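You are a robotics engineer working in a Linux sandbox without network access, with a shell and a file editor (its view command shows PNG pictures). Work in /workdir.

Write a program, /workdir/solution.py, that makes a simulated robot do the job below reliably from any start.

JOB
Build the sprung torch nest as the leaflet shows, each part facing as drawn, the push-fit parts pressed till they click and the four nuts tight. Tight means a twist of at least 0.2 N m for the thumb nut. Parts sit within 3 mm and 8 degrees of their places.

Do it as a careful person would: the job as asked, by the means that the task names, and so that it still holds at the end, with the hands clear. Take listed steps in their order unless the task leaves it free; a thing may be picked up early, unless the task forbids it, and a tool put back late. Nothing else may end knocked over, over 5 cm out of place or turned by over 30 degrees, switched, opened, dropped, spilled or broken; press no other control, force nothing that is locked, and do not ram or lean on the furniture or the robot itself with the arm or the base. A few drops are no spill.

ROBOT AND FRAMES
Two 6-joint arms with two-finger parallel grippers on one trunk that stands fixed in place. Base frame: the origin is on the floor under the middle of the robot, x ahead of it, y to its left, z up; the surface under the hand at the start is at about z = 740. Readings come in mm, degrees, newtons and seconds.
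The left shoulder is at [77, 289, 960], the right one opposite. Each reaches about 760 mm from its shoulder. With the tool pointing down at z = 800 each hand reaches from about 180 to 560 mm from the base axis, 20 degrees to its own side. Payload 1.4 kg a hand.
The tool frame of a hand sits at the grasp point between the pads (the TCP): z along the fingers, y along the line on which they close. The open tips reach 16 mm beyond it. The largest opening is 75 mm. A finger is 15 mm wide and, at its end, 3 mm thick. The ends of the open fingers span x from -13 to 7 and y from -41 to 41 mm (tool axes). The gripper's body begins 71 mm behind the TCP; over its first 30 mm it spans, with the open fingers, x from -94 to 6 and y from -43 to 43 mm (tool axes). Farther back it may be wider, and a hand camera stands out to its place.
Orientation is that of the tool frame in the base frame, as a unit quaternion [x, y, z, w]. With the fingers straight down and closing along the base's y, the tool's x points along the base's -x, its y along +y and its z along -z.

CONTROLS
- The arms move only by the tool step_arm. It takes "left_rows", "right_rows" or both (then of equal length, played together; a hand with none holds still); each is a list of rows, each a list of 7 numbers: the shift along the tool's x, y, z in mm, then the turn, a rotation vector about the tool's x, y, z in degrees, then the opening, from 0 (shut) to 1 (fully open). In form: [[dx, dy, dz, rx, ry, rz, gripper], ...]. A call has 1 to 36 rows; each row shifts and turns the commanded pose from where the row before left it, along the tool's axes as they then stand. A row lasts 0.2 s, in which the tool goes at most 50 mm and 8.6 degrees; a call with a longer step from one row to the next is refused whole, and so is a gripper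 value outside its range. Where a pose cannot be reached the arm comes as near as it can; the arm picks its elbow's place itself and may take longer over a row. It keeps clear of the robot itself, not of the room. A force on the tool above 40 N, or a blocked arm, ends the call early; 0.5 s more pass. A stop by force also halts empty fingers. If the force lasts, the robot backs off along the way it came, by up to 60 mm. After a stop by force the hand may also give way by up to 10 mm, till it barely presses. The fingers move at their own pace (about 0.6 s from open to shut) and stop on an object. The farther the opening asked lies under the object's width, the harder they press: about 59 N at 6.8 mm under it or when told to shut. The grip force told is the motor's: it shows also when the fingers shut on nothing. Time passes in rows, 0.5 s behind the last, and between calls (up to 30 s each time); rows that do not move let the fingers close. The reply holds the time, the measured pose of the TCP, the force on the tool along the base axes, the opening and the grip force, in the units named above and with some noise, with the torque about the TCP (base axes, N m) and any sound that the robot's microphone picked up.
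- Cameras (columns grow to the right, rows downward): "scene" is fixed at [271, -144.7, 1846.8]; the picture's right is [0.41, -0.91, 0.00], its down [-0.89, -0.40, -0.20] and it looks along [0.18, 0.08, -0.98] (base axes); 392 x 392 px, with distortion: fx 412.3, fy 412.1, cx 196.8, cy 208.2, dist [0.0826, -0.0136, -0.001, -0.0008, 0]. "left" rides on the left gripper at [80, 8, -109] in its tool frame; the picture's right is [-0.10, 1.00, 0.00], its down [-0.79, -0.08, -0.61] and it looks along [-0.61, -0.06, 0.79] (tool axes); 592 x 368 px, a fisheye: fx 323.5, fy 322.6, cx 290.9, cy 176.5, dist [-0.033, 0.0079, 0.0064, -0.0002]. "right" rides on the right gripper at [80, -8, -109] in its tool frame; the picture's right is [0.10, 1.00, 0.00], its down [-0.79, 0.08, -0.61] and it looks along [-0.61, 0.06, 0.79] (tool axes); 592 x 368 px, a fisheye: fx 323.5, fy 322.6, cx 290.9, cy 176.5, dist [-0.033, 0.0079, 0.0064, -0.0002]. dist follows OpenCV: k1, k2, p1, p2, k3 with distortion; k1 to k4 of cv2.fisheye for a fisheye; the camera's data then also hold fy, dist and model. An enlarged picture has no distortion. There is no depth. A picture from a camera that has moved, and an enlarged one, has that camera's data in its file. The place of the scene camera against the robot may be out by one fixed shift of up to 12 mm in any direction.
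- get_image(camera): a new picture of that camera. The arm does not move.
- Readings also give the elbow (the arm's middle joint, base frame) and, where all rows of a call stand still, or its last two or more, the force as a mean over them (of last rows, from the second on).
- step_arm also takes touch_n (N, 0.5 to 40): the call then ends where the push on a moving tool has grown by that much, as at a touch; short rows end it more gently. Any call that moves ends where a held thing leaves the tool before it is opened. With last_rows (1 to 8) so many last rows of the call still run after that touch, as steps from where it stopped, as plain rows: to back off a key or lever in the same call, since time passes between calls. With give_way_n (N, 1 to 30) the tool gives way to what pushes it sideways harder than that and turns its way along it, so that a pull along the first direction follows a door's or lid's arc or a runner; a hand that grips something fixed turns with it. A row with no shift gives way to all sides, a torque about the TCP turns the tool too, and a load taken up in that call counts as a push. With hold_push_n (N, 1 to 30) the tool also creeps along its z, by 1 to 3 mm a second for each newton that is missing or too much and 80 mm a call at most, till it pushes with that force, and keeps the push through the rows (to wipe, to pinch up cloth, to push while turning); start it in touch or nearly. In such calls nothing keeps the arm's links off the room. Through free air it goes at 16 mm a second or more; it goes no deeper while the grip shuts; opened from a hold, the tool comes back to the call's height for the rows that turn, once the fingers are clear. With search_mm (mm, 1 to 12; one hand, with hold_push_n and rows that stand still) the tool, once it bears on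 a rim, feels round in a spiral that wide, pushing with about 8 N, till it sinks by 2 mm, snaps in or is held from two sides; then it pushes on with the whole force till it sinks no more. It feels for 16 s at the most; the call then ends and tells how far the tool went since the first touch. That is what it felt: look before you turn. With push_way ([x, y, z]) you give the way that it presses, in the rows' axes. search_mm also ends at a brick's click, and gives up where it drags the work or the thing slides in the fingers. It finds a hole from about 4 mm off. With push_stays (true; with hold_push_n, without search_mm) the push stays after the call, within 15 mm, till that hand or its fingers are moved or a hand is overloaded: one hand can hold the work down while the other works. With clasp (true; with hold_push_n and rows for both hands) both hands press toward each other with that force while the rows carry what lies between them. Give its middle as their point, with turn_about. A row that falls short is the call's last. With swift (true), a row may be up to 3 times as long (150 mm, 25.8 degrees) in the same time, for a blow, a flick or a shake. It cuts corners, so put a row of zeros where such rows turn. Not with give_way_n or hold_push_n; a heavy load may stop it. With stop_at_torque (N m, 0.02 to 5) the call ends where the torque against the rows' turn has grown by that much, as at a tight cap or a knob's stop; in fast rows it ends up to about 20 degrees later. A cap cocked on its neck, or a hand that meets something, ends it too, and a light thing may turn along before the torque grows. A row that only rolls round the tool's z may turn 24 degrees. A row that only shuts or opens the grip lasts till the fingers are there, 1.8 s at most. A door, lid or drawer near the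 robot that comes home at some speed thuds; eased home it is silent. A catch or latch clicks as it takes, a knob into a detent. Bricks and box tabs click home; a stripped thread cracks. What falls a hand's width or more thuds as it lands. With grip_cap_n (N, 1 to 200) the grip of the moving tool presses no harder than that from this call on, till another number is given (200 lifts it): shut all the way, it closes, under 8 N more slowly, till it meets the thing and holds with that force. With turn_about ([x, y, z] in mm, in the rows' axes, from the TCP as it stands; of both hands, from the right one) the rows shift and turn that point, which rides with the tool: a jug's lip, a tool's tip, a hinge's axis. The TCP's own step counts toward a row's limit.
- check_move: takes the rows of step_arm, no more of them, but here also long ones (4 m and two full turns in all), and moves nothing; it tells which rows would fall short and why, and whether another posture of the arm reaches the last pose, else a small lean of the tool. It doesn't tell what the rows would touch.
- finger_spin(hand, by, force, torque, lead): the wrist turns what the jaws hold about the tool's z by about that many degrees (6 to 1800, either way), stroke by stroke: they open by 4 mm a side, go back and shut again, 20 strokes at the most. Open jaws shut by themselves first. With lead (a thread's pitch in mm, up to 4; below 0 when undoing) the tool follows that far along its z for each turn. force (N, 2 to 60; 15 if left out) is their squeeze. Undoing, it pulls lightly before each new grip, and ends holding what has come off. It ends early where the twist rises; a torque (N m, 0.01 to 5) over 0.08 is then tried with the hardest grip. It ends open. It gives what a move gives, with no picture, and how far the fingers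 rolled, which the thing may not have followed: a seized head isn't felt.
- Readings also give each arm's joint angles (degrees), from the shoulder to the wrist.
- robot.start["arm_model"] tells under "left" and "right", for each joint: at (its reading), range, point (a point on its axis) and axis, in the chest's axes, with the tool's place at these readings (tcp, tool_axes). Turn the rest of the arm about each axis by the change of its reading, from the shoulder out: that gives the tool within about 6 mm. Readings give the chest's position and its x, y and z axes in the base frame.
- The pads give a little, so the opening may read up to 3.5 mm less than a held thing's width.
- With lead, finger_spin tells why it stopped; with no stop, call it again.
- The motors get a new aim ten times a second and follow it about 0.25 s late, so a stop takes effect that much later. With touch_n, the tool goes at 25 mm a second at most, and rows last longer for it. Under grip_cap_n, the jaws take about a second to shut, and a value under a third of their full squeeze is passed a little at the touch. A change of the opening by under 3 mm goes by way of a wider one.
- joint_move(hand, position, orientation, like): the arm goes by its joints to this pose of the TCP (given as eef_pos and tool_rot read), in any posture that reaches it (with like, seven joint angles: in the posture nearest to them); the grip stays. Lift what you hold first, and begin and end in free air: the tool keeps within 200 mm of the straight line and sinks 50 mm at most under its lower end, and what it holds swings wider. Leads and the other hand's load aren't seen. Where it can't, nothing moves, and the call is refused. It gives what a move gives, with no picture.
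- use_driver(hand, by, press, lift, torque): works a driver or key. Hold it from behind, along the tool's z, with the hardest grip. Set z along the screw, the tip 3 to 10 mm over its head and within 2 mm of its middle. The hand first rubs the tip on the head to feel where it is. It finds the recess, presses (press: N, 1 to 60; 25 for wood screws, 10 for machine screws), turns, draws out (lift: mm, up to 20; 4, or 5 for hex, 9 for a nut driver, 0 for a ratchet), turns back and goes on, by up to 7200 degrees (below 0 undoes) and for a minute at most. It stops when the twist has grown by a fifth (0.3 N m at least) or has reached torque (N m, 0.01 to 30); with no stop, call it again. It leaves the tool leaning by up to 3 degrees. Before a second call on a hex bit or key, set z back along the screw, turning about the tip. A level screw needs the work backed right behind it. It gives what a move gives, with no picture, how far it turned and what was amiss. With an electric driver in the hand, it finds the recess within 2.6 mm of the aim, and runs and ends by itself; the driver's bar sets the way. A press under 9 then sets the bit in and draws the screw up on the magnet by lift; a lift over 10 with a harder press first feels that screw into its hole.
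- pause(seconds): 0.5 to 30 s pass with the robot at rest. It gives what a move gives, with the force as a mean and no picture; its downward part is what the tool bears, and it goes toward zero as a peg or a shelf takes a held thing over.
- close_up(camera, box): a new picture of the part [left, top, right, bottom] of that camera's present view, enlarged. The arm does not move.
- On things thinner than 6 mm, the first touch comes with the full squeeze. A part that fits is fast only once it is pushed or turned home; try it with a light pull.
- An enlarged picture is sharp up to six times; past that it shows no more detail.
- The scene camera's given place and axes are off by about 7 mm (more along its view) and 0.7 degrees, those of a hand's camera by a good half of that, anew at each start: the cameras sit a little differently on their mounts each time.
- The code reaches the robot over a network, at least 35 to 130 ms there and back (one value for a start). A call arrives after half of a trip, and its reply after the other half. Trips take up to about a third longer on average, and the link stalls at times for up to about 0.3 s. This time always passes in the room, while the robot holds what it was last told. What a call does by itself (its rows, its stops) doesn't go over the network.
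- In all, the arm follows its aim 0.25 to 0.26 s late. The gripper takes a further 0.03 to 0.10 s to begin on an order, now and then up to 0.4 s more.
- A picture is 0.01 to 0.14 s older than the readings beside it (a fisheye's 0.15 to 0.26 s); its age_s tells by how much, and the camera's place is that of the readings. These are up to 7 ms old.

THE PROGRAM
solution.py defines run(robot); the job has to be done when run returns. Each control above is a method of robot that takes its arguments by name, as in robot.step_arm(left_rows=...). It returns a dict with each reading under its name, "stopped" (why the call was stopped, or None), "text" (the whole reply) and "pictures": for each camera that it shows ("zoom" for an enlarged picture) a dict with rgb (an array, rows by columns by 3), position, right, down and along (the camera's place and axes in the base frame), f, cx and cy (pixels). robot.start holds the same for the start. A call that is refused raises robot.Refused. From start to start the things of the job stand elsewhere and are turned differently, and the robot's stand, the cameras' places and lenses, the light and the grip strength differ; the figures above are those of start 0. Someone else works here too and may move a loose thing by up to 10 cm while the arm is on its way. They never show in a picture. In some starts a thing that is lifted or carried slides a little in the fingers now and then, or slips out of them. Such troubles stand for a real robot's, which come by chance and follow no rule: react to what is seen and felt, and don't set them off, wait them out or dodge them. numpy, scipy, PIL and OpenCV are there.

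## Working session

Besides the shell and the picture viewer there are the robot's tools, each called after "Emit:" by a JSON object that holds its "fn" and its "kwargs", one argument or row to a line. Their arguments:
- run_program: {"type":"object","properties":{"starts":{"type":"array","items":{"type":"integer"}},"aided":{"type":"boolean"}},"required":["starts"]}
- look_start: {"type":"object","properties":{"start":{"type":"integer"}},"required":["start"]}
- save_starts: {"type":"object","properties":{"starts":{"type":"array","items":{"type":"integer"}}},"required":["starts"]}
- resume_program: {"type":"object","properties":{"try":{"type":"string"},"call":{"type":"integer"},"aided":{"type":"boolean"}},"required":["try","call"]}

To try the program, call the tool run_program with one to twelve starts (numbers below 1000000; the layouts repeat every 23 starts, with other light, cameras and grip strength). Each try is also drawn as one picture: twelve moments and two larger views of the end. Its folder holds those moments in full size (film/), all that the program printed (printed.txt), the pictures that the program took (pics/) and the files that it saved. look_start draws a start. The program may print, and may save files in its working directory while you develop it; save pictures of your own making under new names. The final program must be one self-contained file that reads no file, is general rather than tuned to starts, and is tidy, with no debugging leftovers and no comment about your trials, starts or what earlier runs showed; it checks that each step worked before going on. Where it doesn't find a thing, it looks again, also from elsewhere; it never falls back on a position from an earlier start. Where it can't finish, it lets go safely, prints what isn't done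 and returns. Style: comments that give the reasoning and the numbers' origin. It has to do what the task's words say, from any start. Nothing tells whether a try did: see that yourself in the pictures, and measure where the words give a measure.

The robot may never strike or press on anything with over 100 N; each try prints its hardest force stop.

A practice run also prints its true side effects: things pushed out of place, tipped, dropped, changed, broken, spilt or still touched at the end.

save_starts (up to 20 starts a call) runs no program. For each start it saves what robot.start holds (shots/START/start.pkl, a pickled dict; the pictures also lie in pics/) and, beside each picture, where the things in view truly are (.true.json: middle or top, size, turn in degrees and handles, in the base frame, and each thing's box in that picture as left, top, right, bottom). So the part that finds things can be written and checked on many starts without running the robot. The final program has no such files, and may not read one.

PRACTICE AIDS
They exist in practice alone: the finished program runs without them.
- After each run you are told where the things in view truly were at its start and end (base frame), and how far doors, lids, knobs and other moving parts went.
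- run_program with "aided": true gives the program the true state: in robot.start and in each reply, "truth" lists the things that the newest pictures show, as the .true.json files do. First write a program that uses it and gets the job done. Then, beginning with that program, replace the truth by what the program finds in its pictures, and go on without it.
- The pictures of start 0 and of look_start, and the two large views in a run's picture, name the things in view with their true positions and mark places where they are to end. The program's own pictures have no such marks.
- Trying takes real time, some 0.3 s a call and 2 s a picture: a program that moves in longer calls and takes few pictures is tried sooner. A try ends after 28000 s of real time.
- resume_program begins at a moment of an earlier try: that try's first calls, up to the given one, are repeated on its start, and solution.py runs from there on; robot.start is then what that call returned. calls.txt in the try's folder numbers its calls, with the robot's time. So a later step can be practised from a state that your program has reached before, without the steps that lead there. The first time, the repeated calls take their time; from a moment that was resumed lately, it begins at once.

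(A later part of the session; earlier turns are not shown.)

View /workdir/v/a.png

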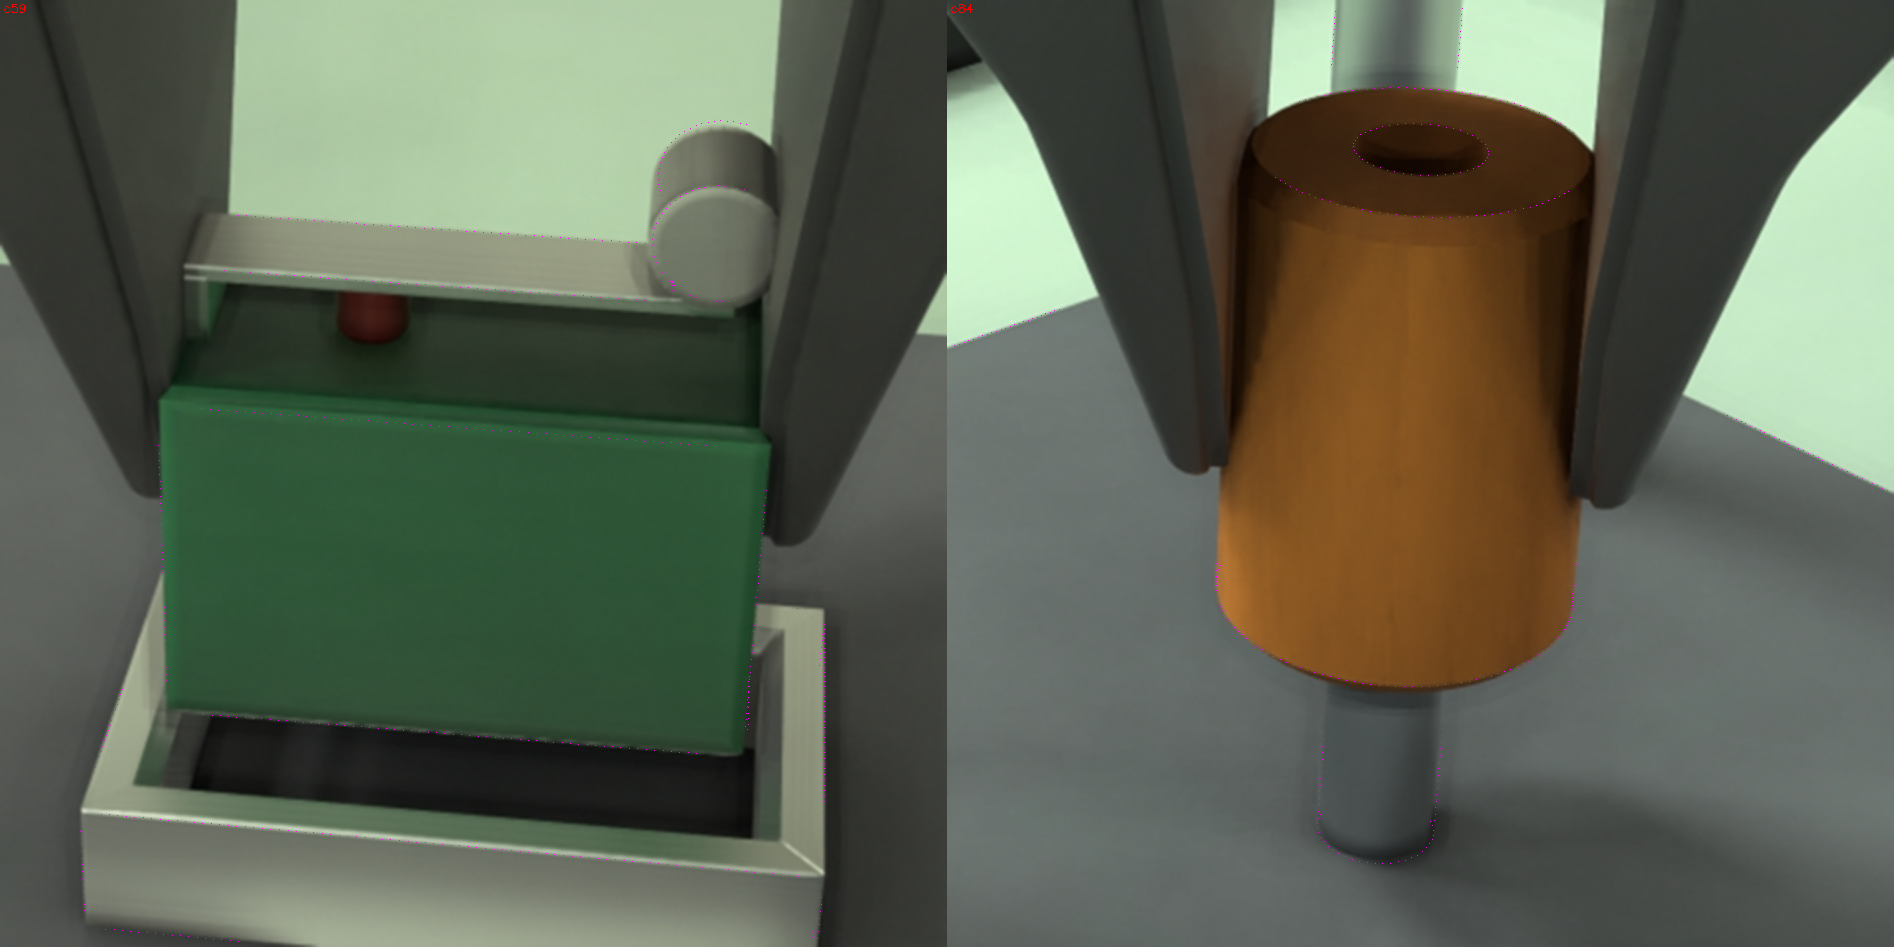

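```bash
cd /workdir; ls; wc -l src/*.py dev/*.py; cat src/10_geom.py src/20_shape.py src/25_parts.py
```

```text
dev
pics
runs
shots
solution.py
src
start0
v
    78 src/10_geom.py
   143 src/20_shape.py
   126 src/25_parts.py
   162 src/30_view.py
   159 src/40_kin.py
   134 src/50_arm.py
   203 src/60_world.py
   361 src/70_see.py
   147 src/80_work.py
    33 dev/cal1.py
    13 dev/cal2.py
    31 dev/cal3.py
    23 dev/cal4.py
    26 dev/core.py
    21 dev/data.py
    79 dev/dim1.py
    14 dev/dim2.py
    15 dev/dim3.py
    12 dev/dim4.py
    16 dev/dim5.py
    25 dev/dim6.py
    29 dev/dims.py
    30 dev/fing.py
    23 dev/harness.py
    11 dev/j1.py
     5 dev/j2.py
   107 dev/lib0.py
    16 dev/mont.py
    16 dev/plot.py
    10 dev/s1.py
    12 dev/s2.py
    27 dev/s3.py
    24 dev/s4.py
     7 dev/s5.py
    46 dev/see1.py
    34 dev/see2.py
    31 dev/see3.py
    34 dev/see4.py
    30 dev/see5.py
    10 dev/stub1.py
     6 dev/t1.py
    26 dev/t2.py
    10 dev/t3.py
    10 dev/t4.py
    12 dev/t5.py
    25 dev/t6.py
    14 dev/t7.py
     5 dev/t8.py
    44 dev/t9.py
  2475 total
import itertools
import math

import cv2
import numpy as np
from scipy.spatial import ConvexHull
from scipy.spatial.transform import Rotation

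cv2.setNumThreads(1)

TABLE = 740.0                       # height of the bench, from the task
UP = np.array([0.0, 0.0, 1.0])


# ---------------------------------------------------------------- poses (4 x 4, mm)

def turn(v):
    """Rotation matrix of a rotation vector in radians."""
    return cv2.Rodrigues(np.asarray(v, float))[0]


def unturn(R):
    """Rotation vector in radians of a rotation matrix."""
    return Rotation.from_matrix(R[:3, :3]).as_rotvec()


def pose(p=(0, 0, 0), R=None, yaw=0.0):
    T = np.eye(4)
    T[:3, :3] = turn(UP * math.radians(yaw)) if R is None else R
    T[:3, 3] = p
    return T


def inv(T):
    return pose(-T[:3, :3].T @ T[:3, 3], T[:3, :3].T)


def apply(T, P):
    return np.asarray(P, float) @ T[:3, :3].T + T[:3, 3]


def nudge(x):
    """Pose of six numbers: a shift, then a rotation vector."""
    return pose(x[:3], turn(x[3:]))


def six(T):
    return np.r_[T[:3, 3], unturn(T)]


def shifted(T, d):
    return pose(T[:3, 3] + d, T[:3, :3])


def yaw_of(T):
    return math.degrees(math.atan2(T[1, 0], T[0, 0]))


def lean_of(T):
    return math.degrees(math.acos(np.clip(T[2, 2], -1, 1)))


def wrap(a, period=360.0):
    return (a + period / 2) % period - period / 2


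def unit(v):
    return v / np.maximum(np.linalg.norm(v, axis=-1, keepdims=True), 1e-9)


def norm(v):
    return float(np.linalg.norm(v))


def attitude(heading, tilt):
    """Tool axes with the closing line level: the camera looks toward heading, and the
    fingers swing from straight down by tilt toward that heading (degrees)."""
    return turn(UP * math.radians(heading)) @ turn([0, -math.radians(tilt), 0]) @ np.diag([-1.0, 1, -1])
# ---------------------------------------------------------------- shapes

class Shape:
    """A rigid thing as convex solids, which hide and obstruct, and the edges that a picture shows.
    An edge's tone says whether its inner side is brighter (1), darker (-1) or either (0)."""
    STEP = 0.4                      # mm between edge points, one pixel of a hand camera at the fingers

    def __init__(self):
        self.solids, self.skins, self.sides = [], [], []    # planes and surface points of each solid; flanks
        self.edges = np.zeros((0, 11))          # point, direction, inward, tone, weight
        self.prisms = []                        # x, y, half length, half width, rounding, top

    def hull(self, points):
        points = np.array(points, float)
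        self.solids.append(np.unique(np.round(ConvexHull(points).equations, 5), axis=0))
        if len(points) <= 8:                    # a fisheye bends long edges, so corners alone won't do
            points = np.vstack([np.linspace(a, b, 7) for a, b in itertools.combinations(points, 2)])
        self.skins.append(points)
        return self

    def block(self, x0, x1, y0, y1, z0, z1):
        self.prisms.append(((x0 + x1) / 2, (y0 + y1) / 2, (x1 - x0) / 2, (y1 - y0) / 2, 0, z1))
        return self.hull(list(itertools.product((x0, x1), (y0, y1), (z0, z1))))

    def drum(self, r, z0, z1, x=0.0, y=0.0, weight=1.0):
        a = np.arange(16) * math.pi / 8
        if weight:
            self.sides.append((x, y, r, z0, z1, weight))
        self.prisms.append((x, y, 0, 0, r, z1))
        return self.hull([(x + r * c, y + r * s, z) for c, s in zip(np.cos(a), np.sin(a)) for z in (z0, z1)])

    def sleeve(self, inner, outer, top, weight=1.0):
        """A hollow drum, made of twelve staves."""
        for a in np.arange(12) * math.pi / 6:
            self.hull([(r * math.cos(b), r * math.sin(b), z) for r in (inner + 0.8, outer)
                       for b in (a - 0.01, a + 0.54) for z in (0, top)])
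        self.sides.append((0, 0, outer, 0, top, weight))
        self.prisms.append((0, 0, 0, 0, outer, top))
        return self

    def _add(self, P, D, N, tone, weight):
        rest = np.tile([tone, weight], (len(P), 1))
        self.edges = np.vstack([self.edges, np.c_[P, np.broadcast_to(D, P.shape), np.broadcast_to(N, P.shape), rest]])
        return self

    def line(self, a, b, inward=(0, 0, 0), tone=0, weight=1.0, trim=1.0):
        a, b = np.array(a, float), np.array(b, float)
        s = np.arange(trim, norm(b - a) - trim, self.STEP)[:, None]
        return self._add(a + s * unit(b - a), unit(b - a), inward, tone, weight)

    def loop(self, xy, z, tone=0, weight=1.0, trim=1.0, inward=None):
        """A level outline through corners given anticlockwise."""
        for a, b in zip(xy, xy[1:] + xy[:1]):
            self.line((*a, z), (*b, z), inward or unit(np.array([a[1] - b[1], b[0] - a[0], 0.0])), tone, weight, trim)
        return self

    def circle(self, r, z, x=0.0, y=0.0, tone=0, weight=1.0):
        a = np.linspace(0, 2 * math.pi, int(2 * math.pi * r / self.STEP), endpoint=False)
        out = np.c_[np.cos(a), np.sin(a), 0 * a]
        return self._add([x, y, z] + r * out, np.cross(UP, out), -out, tone, weight)

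    def roller(self, r, x, z, y0, y1, weight=1.0):
        """A drum that lies along y, with the rims of both its ends."""
        a = np.linspace(0, 2 * math.pi, 64, endpoint=False)
        out = np.c_[np.cos(a), 0 * a, np.sin(a)]
        for y in (y0, y1):
            self._add([x, y, z] + r * out, np.cross([0, 1, 0], out), -out, 0, weight)
        self.prisms.append((x, (y0 + y1) / 2, r, (y1 - y0) / 2, 0, z + r))
        return self.hull(np.vstack([[x, y, z] + r * out[::4] for y in (y0, y1)]))

    def casing(self, hx, hy, top):
        """A box with all its edges; they are rounded, so they show 0.2 mm inside its corners."""
        self.block(-hx, hx, -hy, hy, 0, top).loop(rect(hx - 0.2, hy - 0.2), top - 0.2, trim=2)
        for x, y in rect(hx - 0.2, hy - 0.2):
            self.line((x, y, 0), (x, y, top), trim=2)
        return self.loop(rect(hx, hy), 0.3, trim=2, weight=0.7)

    def outline(self, eye):
        """All edges as seen from eye: the fixed ones and the flanks of the drums."""
        rows = [self.edges]
        for x, y, r, z0, z1, weight in self.sides:
            d = math.hypot(eye[0] - x, eye[1] - y)
            if d > 1.2 * r:
                z = np.arange(z0 + 0.8, z1 - 0.8, self.STEP)
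                for side in (-1, 1):
                    a = math.atan2(eye[1] - y, eye[0] - x) + side * math.acos(r / d)
                    c, s = math.cos(a), math.sin(a)
                    flank = np.tile([x + r * c, y + r * s, 0, 0, 0, 1, -c, -s, 0, 0, weight], (len(z), 1))
                    flank[:, 2] = z
                    rows.append(flank)
        return np.vstack(rows)

    def hides(self, eye, P, grow=-0.25):
        """Which points lie behind this shape, made larger by grow, as seen from eye."""
        out = np.zeros(len(P), bool)
        for planes in self.solids:
            start = planes[:, :3] @ eye + planes[:, 3] - grow
            rate = (P - eye) @ planes[:, :3].T
            t = -start / np.where(np.abs(rate) < 1e-9, 1e-9, rate)
            enter = np.where(rate < 0, t, 0).max(1)
            leave = np.where(rate >= 0, t, 1).min(1)
            out |= enter < np.minimum(leave, 1)
        return out


def rect(hx, hy, x=0.0, y=0.0):
    return [(x - hx, y - hy), (x + hx, y - hy), (x + hx, y + hy), (x - hx, y + hy)]


def gripper_shape(width):
    """The hand in the tool frame, as the hand cameras show it. A finger has a straight edge at
    x = 7 and a sloping back, and thickens from 2.5 mm at its tip to 24 mm at its root."""
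    g = Shape()
    for s in (-1, 1):
        def at(x, thick, z):
            return x, s * (width / 2 + thick), z

        def level(z, back, thick):
            return [at(x, t, z) for x in (7, back) for t in (0, thick)]
        g.hull(level(16, -6.5, 2.5) + level(-12, -29.5, 7.3))
        g.hull(level(-12, -29.5, 7.3) + level(-48, -60, 22.2) + level(-64, -92, 24))
        g.line(at(7, 2.5, 15), at(7, 7.3, -12), (0, -s, 0), -1).line(at(7, 7.3, -12), at(7, 22.2, -48), (0, -s, 0), -1)
        g.line(at(-7, 0, 15), at(-48.6, 1.9, -35), (1, 0, 0), -1)
        g.line(at(7, 0.5, 16), at(-6, 0, 16), (0, 0, -1), -1, 3, trim=0.5)
        g.line(at(7, 1.2, -5), at(7, 4.2, -55), weight=0.3)
    half = max(46, width / 2 + 24)
    return g.block(-94, 7, -half, half, -100, -58)


def hand_points(width):
    """Points on the hand's outside in the tool frame, to keep it off things."""
    P = []
    for z in np.r_[16:-12:-4, -12:-65:-6.5]:
        back = np.interp(z, (-64, -48, -12, 16), (-92, -60, -29.5, -6.5))
        thick = np.interp(z, (-64, -48, -12, 16), (24, 22.2, 7.3, 2.5))
        P += [(x, s * (width / 2 + t), z) for x in np.linspace(7, back, 3 + int(-back / 12)) for s in (-1, 1) for t in (0, thick)]
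    across = np.linspace(-1, 1, 13) * max(46, width / 2 + 24)
    P += [(x, y, -58) for x in np.linspace(-94, 7, 9) for y in across]
    P += [(x, y, z) for x in (-94, 7) for y in across for z in (-72, -86, -100)]
    P += [(x, y, -109) for x in range(10, 70, 8) for y in (-14, 0, 14)]                 # the camera's bracket
    P += [(80 + x, y, z - 109) for x in (-12, 0, 12) for y in (-20, -7, 7, 20) for z in (-18, -4, 8)]
    P += [(50 * math.cos(a) - 44, 50 * math.sin(a), z) for a in np.arange(12) * math.pi / 6 for z in range(-120, -290, -32)]
    return np.array(P, np.float32)
# ---------------------------------------------------------------- the kit

# Sizes in mm, measured on enlarged pictures of the parts. A part's frame lies in the middle of its
# underside, with the nest's axes: x to the right as seen from the front label, y to the back.
DECK, POST_TOP, PIN_TOP, POCKET_TOP = 17.7, 78.0, 29.7, 24.65
POSTS, PINS = rect(86, 34), [(-52, 0), (52, 0)]
SPRING_LENGTH, PLATE_THICKNESS = 30.0, 8.0


def socket(s, hx, hy, floor, top):
    """Adds a bright oblong wall that stands on a dark floor."""
    s.block(-hx, hx, -hy, hy, floor, top).loop(rect(hx, hy), top, weight=1.5)
    for x, y in rect(hx, hy):
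        s.line((x, y, floor), (x, y, top))
    return s.loop(rect(hx, hy), floor, tone=1, inward=(0, 0, 1))


def base_shape():
    outline = rect(109.7, 51.7)             # 220 by 104 with rounded edges, on feet
    s = Shape().block(-109.7, 109.7, -51.7, 51.7, 1.7, DECK - 0.4).loop(outline, DECK - 0.4, trim=3)
    s.loop(outline, 1.7, tone=-1, inward=(0, 0, 1), trim=3, weight=0.5)
    for x, y in outline:
        s.line((x, y, 1.7), (x, y, DECK), trim=2, weight=0.5)
    for x, y in POSTS:                      # the thread begins at 59.5
        s.drum(4, DECK, 60, x, y).drum(3.85, 60, POST_TOP - 2.5, x, y, weight=0.5).circle(2.96, POST_TOP, x, y, weight=3)
        s.circle(4, DECK, x, y).circle(3.9, 59.5, x, y, weight=2)
    for x, y in PINS:
        s.drum(3, DECK, PIN_TOP - 1.2, x, y).circle(2.2, PIN_TOP, x, y).circle(3, DECK, x, y)
    return socket(s, 17.27, 10.32, DECK, POCKET_TOP)


def plate_shape():
    t = PLATE_THICKNESS
    s = Shape().block(-100, -22, -48, 48, 0, t).block(22, 100, -48, 48, 0, t).block(-22, 22, -26, 26, 0, t)
    half = [(-100, -48), (-22, -48), (-22, -26), (22, -26), (22, -48), (100, -48)]
    rim = half + [(-x, -y) for x, y in half]
    s.loop(rim, t, trim=3, weight=0.7).loop(rim, 0, trim=3, weight=0.5)
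    for x, y in POSTS:
        s.circle(6.3, t, x, y, weight=0.5)
    for x, r, top in ((-52, 16.64, 21), (52, 22.45, 15.05)):
        s.drum(r, t, top - 1.6, x).circle(r - 0.8, top, x, tone=1).circle(r, t, x, tone=1)
    return socket(s, 16.8, 23.35, t, 13.95)


def switch_shape():
    s = Shape().casing(14, 7, 18).roller(3, 11, 26, -3, 3, weight=2)
    return s.block(-14, 9, -2.5, 2.5, 21.5, 22.5).loop(rect(11.5, 2.5, -2.5), 22.5)


def sensor_shape():
    return Shape().casing(13, 19.5, 18).roller(5, 0, 11, -28.6, -19.5).circle(1.8, 18.3, -9.2, -15)


def buffer_shape():
    return Shape().drum(9, 0.6, 23.8).circle(8, 25, weight=0.7).circle(9, 1).circle(3.2, 25, weight=2)


def spring_shape():
    s = Shape().drum(9.5, 0, SPRING_LENGTH, weight=0.3).circle(9.5, 0.3)
    return s.circle(9.45, SPRING_LENGTH).circle(4.8, SPRING_LENGTH, weight=2)


def bush_shape():
    s = Shape().drum(11, 6, 15).drum(6, 0, 6, weight=0.5)
    return s.circle(10.7, 15.2).circle(11, 6).circle(4.35, 15.5)


def nut_shape():
    s = Shape().drum(13, 4.6, 14.7).drum(8, 0, 4.6, weight=0.3)
    return s.circle(12.4, 15).circle(13, 4.6, weight=0.5).circle(4.35, 15, weight=2)


def ring_shape():
    return Shape().sleeve(22.3, 26, 20).circle(26, 20).circle(26, 0).circle(23, 20).circle(22.3, 0)


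def tube_shape():
    return Shape().sleeve(16.7, 19.9, 113, weight=0.5).circle(19.9, 113).circle(19.9, 0).circle(16.7, 113)


TILTS = np.array([-10, 0, 10, 18, 25, 30, 35, 40, 45, 50, 55, 60, 70, 80])
HEADINGS = np.arange(0, 360, 10)
PINCH = np.array([2.0, 0, 13])          # this point of the tool lies on a held part's axis


def grasp(low, heading, tilt):
    """The tool's pose in a part's frame, with the lowest corner of a fingertip at the height low."""
    R = attitude(heading, tilt)
    drop = -((np.array([[7, 0, 16], [-6.5, 0, 16]]) - PINCH) @ R.T)[:, 2].min()
    return pose(UP * (low + drop) - R @ PINCH, R)


class Kind:
    """A sort of part.
    hue: its colour's direction from the bench's in degrees (see likeness), None for white.
    spots, level: where the leaflet puts it, on the base or on the plate.
    depth: how far above that level it first meets its post or socket.
    width: between the pads; one number for a round part, else two, for a grasp across its x and its y.
    low: how far the fingertips stay above its underside, to clear the socket's rim.
    faced: whether the leaflet says which way it faces."""

    def __init__(self, name, shape, hue, spots, level, depth, width, low, faced=False, clicks=False, on_plate=False):
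        self.name, self.shape, self.hue, self.depth, self.low = name, shape, hue, depth, low
        self.faced, self.clicks, self.on_plate = faced, clicks, on_plate
        self.seats = [pose((x, y, level)) for x, y in spots]
        self.round = np.isscalar(width)
        self.widths = np.array([width if self.round else np.nan if h % 90 else width[int(h % 180 == 0)] for h in HEADINGS], float)
        self.grasps = np.array([[grasp(low, h, t) for h in HEADINGS] for t in TILTS])
        skin = np.vstack(shape.skins)
        self.radius, self.height = np.hypot(skin[:, 0], skin[:, 1]).max(), skin[:, 2].max()


BASE = base_shape()
MIDDLE, RESTING = [(0, 0)], DECK + SPRING_LENGTH
SWITCH = Kind("limit switch", switch_shape(), -155, MIDDLE, DECK, POCKET_TOP - DECK, (28, 14), 9.5, faced=True, clicks=True)
BUFFER = Kind("stop buffer", buffer_shape(), -50, PINS, DECK, PIN_TOP - DECK, 18, 8, clicks=True)
RED = Kind("red spring", spring_shape(), 0, [p for p in POSTS if p[0] < 0], DECK, POST_TOP - DECK, 19, 10)
BLUE = Kind("blue spring", spring_shape(), 115, [p for p in POSTS if p[0] > 0], DECK, POST_TOP - DECK, 19, 10)
PLATE = Kind("plate", plate_shape(), None, MIDDLE, RESTING, POST_TOP - RESTING, (33.4, 47), 8.3, faced=True)
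BUSH = Kind("guide bush", bush_shape(), None, POSTS, RESTING + 2, POST_TOP - RESTING - 2, 22, 8.5, clicks=True)
NUT = Kind("thumb nut", nut_shape(), -73, POSTS, POST_TOP - 2, 2, 26, 4.5)
SENSOR = Kind("sensor", sensor_shape(), -83, MIDDLE, PLATE_THICKNESS, 6, (26, 48.1), 9, faced=True, clicks=True, on_plate=True)
SENSOR.grasps[:, HEADINGS % 180 == 0, 1, 3] -= 4.55        # lengthwise, one pad bears on the connector's end
RING = Kind("ring", ring_shape(), 174, [(52, 0)], PLATE_THICKNESS, 7, 52, 8, clicks=True, on_plate=True)
TUBE = Kind("tube", tube_shape(), None, [(-52, 0)], PLATE_THICKNESS, 13, 39.8, 80, faced=True, clicks=True, on_plate=True)
LEAFLET = [SWITCH, BUFFER, RED, BLUE, PLATE, BUSH, NUT, SENSOR, RING, TUBE]      # the order of its steps
```

```bash
cd /workdir; cat src/30_view.py src/40_kin.py
```

```text
# ---------------------------------------------------------------- pictures and pose fitting

class View:
    """One picture with its lens. Points are in the camera's frame: x right, y down, z along."""
    BARE = 323.5                    # focal length of a hand camera's own picture, from the task

    def __init__(self, pic):
        self.focal = np.array([pic["f"], pic.get("fy", pic["f"])])
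        self.centre = np.array([pic["cx"], pic["cy"]])
        self.model, self.dist = pic.get("model"), pic.get("dist")
        self.given = pose(pic["position"], Rotation.from_matrix(np.c_[pic["right"], pic["down"], pic["along"]]).as_matrix())
        self.rgb = cv2.GaussianBlur(pic["rgb"].astype(np.float32), (0, 0), 0.7)
        self.size = np.array(self.rgb.shape[1::-1])
        # Brightness and two colour differences. Colour counts for more, as shadows leave it alone.
        mix = np.array([[0.3, 0.5, 0.2], [1.2, -1.2, 0], [0, -1.2, 1.2]], np.float32)
        self.tint = cv2.transform(self.rgb, mix)

    def pixel(self, Y):
        if self.model == "fisheye":
            r = np.maximum(np.hypot(Y[..., 0], Y[..., 1]), 1e-9)
            a = np.arctan2(r, Y[..., 2])
            xy = Y[..., :2] * (a * np.polyval([*self.dist[::-1], 1], a * a) / r)[..., None]
        else:
            xy = Y[..., :2] / np.maximum(Y[..., 2:], 1e-3)
            if self.dist is not None:
                k1, k2, p1, p2, k3 = self.dist
                x, y, r2 = xy[..., 0], xy[..., 1], (xy ** 2).sum(-1)
                s = np.polyval([k3, k2, k1, 1], np.minimum(r2, 2))
                xy = np.stack([x * s + 2 * p1 * x * y + p2 * (r2 + 2 * x * x),
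                               y * s + p1 * (r2 + 2 * y * y) + 2 * p2 * x * y], -1)
        return xy * self.focal + self.centre

    def ray(self, u):
        """Unit rays of pixels: the lens law undone by iteration."""
        want = (np.asarray(u, float) - self.centre) / self.focal
        xy = want.copy()
        for _ in range(8):
            if self.model == "fisheye":
                a = np.linalg.norm(xy, axis=-1, keepdims=True)
                Y = np.concatenate([xy * np.sinc(a / math.pi), np.cos(a)], -1)
            else:
                Y = np.concatenate([xy, np.ones_like(xy[..., :1])], -1)
            xy = xy + want - (self.pixel(Y) - self.centre) / self.focal
        return unit(Y)

    def inside(self, u, margin=2):
        return ((u >= margin) & (u <= self.size - 1 - margin)).all(-1)

    @staticmethod
    def sample(image, u):
        flat = u.reshape(-1, 2).astype(np.float32)
        rows = np.vstack([flat, np.zeros((-len(flat) % 512, 2), np.float32)]).reshape(-1, 512, 2)
        out = cv2.remap(image, rows, None, cv2.INTER_LINEAR, borderMode=cv2.BORDER_REPLICATE)
        return out.reshape(-1, *image.shape[2:])[:len(flat)].reshape(*u.shape[:-1], *image.shape[2:])

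    def silhouette(self, shape, T, grow=0):
        """The pixels that a shape at pose T covers, made wider by grow pixels."""
        mask = np.zeros(self.rgb.shape[:2], np.uint8)
        for skin in shape.skins:
            Y = apply(T, skin)
            Y = Y[unit(Y)[:, 2] > 0.05]
            if len(Y) > 2:
                cv2.fillConvexPoly(mask, cv2.convexHull(np.round(self.pixel(Y)).astype(np.int32)), 1)
        return cv2.dilate(mask, np.ones((2 * grow + 1,) * 2, np.uint8)) > 0

    def trace(self, shape, T, cover=(), most=500):
        """The visible edge points of a shape at pose T: points, pixels, inward normals, tones, weights.
        cover lists the (shape, pose) of things that may stand in front; they get 1.5 mm of margin."""
        eye = inv(T)[:3, 3]
        E = shape.outline(eye)
        Y = apply(T, E[:, :3])
        keep = (Y[:, 2] > 20) & self.inside(self.pixel(Y), 3)
        E = E[keep][::max(1, keep.sum() // (2 * most))]
        E = E[~shape.hides(eye, E[:, :3])]
        for other, To in cover:
            E = E[~other.hides(inv(To)[:3, 3], apply(inv(To) @ T, E[:, :3]), 1.5)]
        u = self.pixel(apply(T, E[:, :3]))
        along = self.pixel(apply(T, E[:, :3] + 0.1 * E[:, 3:6])) - u
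        n = unit(along)[:, ::-1] * [1, -1]
        n *= np.where(((self.pixel(apply(T, E[:, :3] + 0.1 * E[:, 6:9])) - u) * n).sum(1) < 0, -1, 1)[:, None]
        # An edge seen end on crowds its points together: they count by the length that shows.
        length = np.linalg.norm(along, axis=1)
        weight = E[:, 10] * np.minimum(1, length / max(np.median(length), 1e-9)) if len(E) else length
        return E[:, :3], u, n, E[:, 9], weight

    def contrast(self, u, n, tone, steps):
        """Strength of an edge at each of these steps along each normal, in grey levels a pixel."""
        at = u[:, None] + steps[:, None] * n[:, None]
        slope = (self.sample(self.tint, at + 0.75 * n[:, None]) - self.sample(self.tint, at - 0.75 * n[:, None])) / 1.5
        return np.linalg.norm(slope, axis=-1) * (slope[..., 0] * tone[:, None] >= 0)


class Fit:
    """A fitted pose in the camera's frame, the share of the edges that were found where it puts
    them, and the information matrix of a nudge in the shape's own frame."""

    def __init__(self, T, share=0.0, info=None):
        self.T, self.share, self.info = T, share, np.zeros((6, 6)) if info is None else info


def refine(views, shape, T, slack, cover=(), reach=4.0, prior=None):
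    """Moves a shape till its edges lie on those of the pictures, all from one camera place.
    slack: expected error of the prior pose, three mm and three degrees in the shape's frame.
    reach: how far from the edges T may be, in pixels of the bare camera."""
    prior = T if prior is None else prior
    hold = np.diag(1 / np.r_[slack[:3], np.radians(slack[3:])] ** 2)
    fit = Fit(T)
    for far in [reach * k for k in (1, 0.7, 0.45, 0.3, 0.2) if reach * k > 1] + [1.0, 0.7, 0.7]:
        rows = []
        for view in views:
            P, u, n, tone, weight = view.trace(shape, T, cover)
            if len(P) < 8:
                continue
            zoom = view.focal[0] / View.BARE
            span = max(2.0, far * zoom)
            steps = np.arange(-span - 0.5, span + 0.6, 0.5)
            g = view.contrast(u, n, tone, steps)
            # The strongest peak wins, with a leaning to near ones; a parabola gives its exact place.
            peak = (g[:, 1:-1] >= g[:, :-2]) & (g[:, 1:-1] > g[:, 2:])
            vote = np.sqrt(g[:, 1:-1]) * peak * np.exp(-0.7 * (steps[1:-1] / span) ** 2)
            k, i = vote.argmax(1) + 1, np.arange(len(g))
            lo, mid, hi = g[i, k - 1], g[i, k], g[i, k + 1]
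            s = steps[k] + 0.25 * (lo - hi) / np.minimum(lo - 2 * mid + hi, -1e-6)
            seen = np.clip((mid - 1.5) / 4, 0, 1) * (vote.max(1) > 0)      # grain reaches about 1.5
            Y = apply(T, P)
            pull = np.stack([((view.pixel(Y + 0.01 * T[:3, a]) - u) * n).sum(1) / 0.01 for a in range(3)], 1)
            # Points of one picture err together, so a whole picture counts as some 40 of them.
            sigma = 0.25 + 0.09 * zoom
            rows.append((np.c_[pull, np.cross(P, pull)] / sigma, s * (seen > 0) / sigma, seen, weight,
                         weight * min(1, 40 / weight.sum()), np.full(len(s), max(1.2, 0.3 * span / sigma))))
        if not rows:
            return Fit(T)
        A, r, seen, weight, count, scale = (np.concatenate(c) for c in zip(*rows))
        off, x = six(inv(prior) @ T), np.zeros(6)
        for _ in range(4):
            w = count * seen / (1 + ((r - A @ x) / scale) ** 2) ** 2
            info = A.T @ (A * w[:, None])
            x = np.linalg.solve(info + hold, A.T @ (w * r) - hold @ off)
        T = T @ nudge(x)
        fit = Fit(T, float((weight * np.minimum(1, 2 * seen) * (np.abs(r - A @ x) < 2.2)).sum() / weight.sum()), info)
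    return fit


def slide(view, shape, T, span, cover=(), best=1, scored=False, steps=28):
    """Finds a shape up to span pixels from where T puts it: its outline is slid over the picture.
    Gives the best few poses, each T swung about the camera."""
    _, u, n, tone, weight = view.trace(shape, T, cover, 5 * steps)
    if len(u) < 8:
        return [(T, 0.0) if scored else T]
    step = max(1.0, span / steps)
    soft = cv2.GaussianBlur(view.tint, (0, 0), 0.6 * step)
    grid = np.arange(-span, span + 0.1, step)
    d = np.stack(np.meshgrid(grid, grid), -1)
    at = u + d[:, :, None]
    slope = view.sample(soft, at + step * n) - view.sample(soft, at - step * n)
    g = np.linalg.norm(slope, axis=-1) * (slope[..., 0] * tone >= 0)
    score = ((g / (g + 15)) * view.inside(at) * weight).sum(-1).astype(np.float32)
    tops = np.argwhere(score >= cv2.dilate(score, np.ones((5, 5))))
    tops = sorted(tops, key=lambda k: -score[tuple(k)])[:best]
    mid = view.ray(u.mean(0))
    poses = [pose(R=turn(np.cross(mid, view.ray(u.mean(0) + d[tuple(k)])))) @ T for k in tops]
    return [(S, score[tuple(k)] / weight.sum()) for S, k in zip(poses, tops)] if scored else poses
# ---------------------------------------------------------------- arm geometry

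def spin(axis, a):
    """Rotation matrices about one coordinate axis for an array of angles."""
    i, j = (axis + 1) % 3, (axis + 2) % 3
    R = np.zeros(np.shape(a) + (3, 3))
    R[..., axis, axis] = 1
    R[..., i, i] = R[..., j, j] = np.cos(a)
    R[..., j, i] = np.sin(a)
    R[..., i, j] = -R[..., j, i]
    return R


class Links:
    """An arm in closed form, with its lengths taken from the robot's own arm model. The joints are
    swivel, shoulder, elbow (0 when straight), wrist pitch, wrist yaw and roll, in radians."""
    # The stated ranges (the bent forearm moves two of them by 14 degrees) less 4 degrees for friction.
    # The swivel stays over the bench; the elbow is neither straight nor folded against the trunk.
    LOW = np.radians([-75, -60, 10, -70, -84, -114])
    HIGH = np.radians([75, 110, 135, 98, 84, 114])

    def __init__(self, model, chest):
        P = np.array(model["point"])[[0, 1, 3, 4, 5, 6]] + chest
        A = unit(np.array(model["axis"])[[0, 1, 3, 4, 5, 6]])
        self.foot = np.r_[P[0, :2], P[1, 2]]
        wrist = P[5] + A[5] * ((P[4] - P[5]) @ A[5])        # where the last two axes cross

        def across(v):
            return norm(v - A[1] * (v @ A[1]))
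        self.lengths = np.array([across(P[1] - self.foot), across(P[2] - P[1]), across(P[3] - P[2]), across(wrist - P[3])])
        self.tcp = np.array(model["tool_axes"]) @ (np.array(model["tcp"]) + chest - wrist)

    def chain(self, q):
        """The tool's pose and its Jacobian (mm and radians a radian, base axes)."""
        swivel = spin(2, q[0])
        slopes = np.r_[math.pi / 2, np.cumsum(q[1:4])]
        P = self.foot + np.cumsum(self.lengths[:, None] * np.c_[np.sin(slopes), np.zeros(4), np.cos(slopes)], 0) @ swivel.T
        pitched = swivel @ spin(1, slopes[3])
        R = pitched @ spin(0, q[4]) @ spin(2, q[5])
        p = P[3] + R @ self.tcp
        axes = np.array([UP, *[swivel[:, 1]] * 3, pitched[:, 0], R[:, 2]])
        return pose(p, R), np.vstack([np.cross(axes, p - np.array([self.foot, *P, P[3]])).T, axes.T])

    def solve(self, T):
        """Joints for an array of poses; out of reach, the elbow comes out negative."""
        W = T[..., :3, 3] - T[..., :3, :3] @ self.tcp - self.foot
        swivel = np.arctan2(W[..., 1], W[..., 0])
        Q = spin(2, -swivel) @ T[..., :3, :3]
        slope = np.arctan2(Q[..., 0, 2], Q[..., 2, 2]) % (2 * math.pi)
        l0, l1, l2, l3 = self.lengths
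        r, z = np.hypot(W[..., 0], W[..., 1]) - l0 - l3 * np.sin(slope), W[..., 2] - l3 * np.cos(slope)
        bend = (r * r + z * z - l1 * l1 - l2 * l2) / (2 * l1 * l2)
        elbow = np.arccos(np.clip(bend, -1, 1))
        shoulder = np.arctan2(r, z) - np.arctan2(l2 * np.sin(elbow), l1 + l2 * np.cos(elbow))
        return np.stack([swivel, shoulder, np.where(bend > 1, 1 - bend, elbow), slope - shoulder - elbow,
                         -np.arcsin(np.clip(Q[..., 1, 2], -1, 1)), np.arctan2(Q[..., 1, 0], Q[..., 1, 1])], -1)

    @classmethod
    def room(cls, q):
        """Degrees left to the nearest joint limit."""
        return np.degrees(np.minimum(q - cls.LOW, cls.HIGH - q).min(-1))


class Belief:
    """A Kalman filter for where the hands truly are. Each arm has 24 unknowns: joint offsets, sag
    of the three pitch joints, a shift of the whole arm, the camera's seat, and a remainder that
    holds only near the present posture. The last three unknowns are the nest base's place."""
    OFFSET, SAG, SHIFT, SEAT, REST = slice(0, 6), slice(6, 9), slice(9, 12), slice(12, 18), slice(18, 24)
    SPREAD = np.r_[np.radians([0.5, 0.7, 0.7, 3, 2, 2, 0.5, 0.5, 0.5]), [12] * 3,
                   [5] * 3, np.radians([0.3] * 3), [1.0] * 3, np.radians([0.2] * 3)]
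    LOOSE = np.array([60.0, 60.0, 0.3])        # how little is known of a base that is newly found

    def __init__(self):
        self.x = np.zeros(51)
        self.P = np.diag(np.r_[self.SPREAD, self.SPREAD, self.LOOSE] ** 2)

    def base(self, x=None):
        x = self.x if x is None else x
        return pose((x[48], x[49], TABLE), yaw=math.degrees(x[50]))

    def put_base(self, B, spread):
        self.x[48:] = B[0, 3], B[1, 3], math.radians(yaw_of(B))
        self.P[48:], self.P[:, 48:] = 0, 0
        self.P[48:, 48:] = np.diag(np.square(spread))

    def loosen(self, mm, degrees):
        """The base may have been pushed by about so much."""
        self.P[48:, 48:] += np.diag([mm, mm, math.radians(degrees)]) ** 2

    def fade(self, arm, angle):
        """The remainder is forgotten as the joints travel; 0.6 rad is about a hand's width of travel.
        Even the least move stirs the play in the gears."""
        i = np.arange(18, 24) + arm.first
        keep = 0.85 * math.exp(-angle / 0.6)
        self.x[i] *= keep
        self.P[i] *= keep
        self.P[:, i] *= keep
        self.P[i, i] += (1 - keep ** 2) * self.SPREAD[self.REST] ** 2

    def learn(self, predict, fit, gate=40.0):
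        """Takes in a fit whose pose predict(x) should give. False if it is too unlikely."""
        x = self.x.copy()
        noise = np.linalg.inv(fit.info + np.eye(6) * 1e-4) + np.diag([0.1] * 3 + [5e-4] * 3) ** 2
        for _ in range(3):
            r = six(inv(fit.T) @ predict(x))
            H = np.stack([(six(inv(fit.T) @ predict(x + 1e-5 * e)) - r) / 1e-5 for e in np.eye(51)], 1)
            miss = -r - H @ (self.x - x)
            S = H @ self.P @ H.T + noise
            K = np.linalg.solve(S, H @ self.P).T
            x = self.x + K @ miss
            if np.abs(r[:3]).max() < 3:
                break
        self.surprise = float(miss @ np.linalg.solve(S, miss))
        if self.surprise > gate:
            return False
        self.x, self.P = x, self.P - K @ S @ K.T
        return True


class Limb:
    """An arm's geometry with the errors that the belief holds for it."""

    def __init__(self, side, start, belief):
        self.side, self.belief, self.first = side, belief, 0 if side == "left" else 24
        self.links = Links(start["arm_model"][side], np.array(start["chest position"]))
        self.seat = inv(self.read_pose(start)) @ View(start["pictures"][side]).given
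        self.q = self.links.solve(self.read_pose(start))

    def read_pose(self, reply):
        return pose(reply[self.side + "_eef_pos"], Rotation.from_quat(reply[self.side + "_tool_rot"]).as_matrix())

    def errors(self, x=None):
        return (self.belief.x if x is None else x)[self.first:self.first + 24]

    @staticmethod
    def slant(q, e):
        """Joint errors at q: the offsets, and sag by how level the link behind each joint lies."""
        d = np.broadcast_to(e[Belief.OFFSET], q.shape).copy()
        d[..., 1:4] += e[Belief.SAG] * np.sin(np.cumsum(q[..., 1:4], -1))
        return d

    def tool(self, q=None, x=None):
        """The tool's true pose at these joint readings."""
        q, e = self.q if q is None else q, self.errors(x)
        return shifted(self.links.chain(q + self.slant(q, e))[0], e[Belief.SHIFT]) @ nudge(e[Belief.REST])

    def mount(self, x=None):
        return self.seat @ nudge(self.errors(x)[Belief.SEAT])

    def camera(self, x=None):
        return self.tool(x=x) @ self.mount(x)

    def joints(self, T):
        """The joint readings that put the tool truly at T (an array of poses)."""
        e = self.errors()
        T = T @ inv(nudge(e[Belief.REST]))
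        T[..., :3, 3] -= e[Belief.SHIFT]
        q = self.links.solve(T)
        return q - self.slant(q - self.slant(q, e), e)
```

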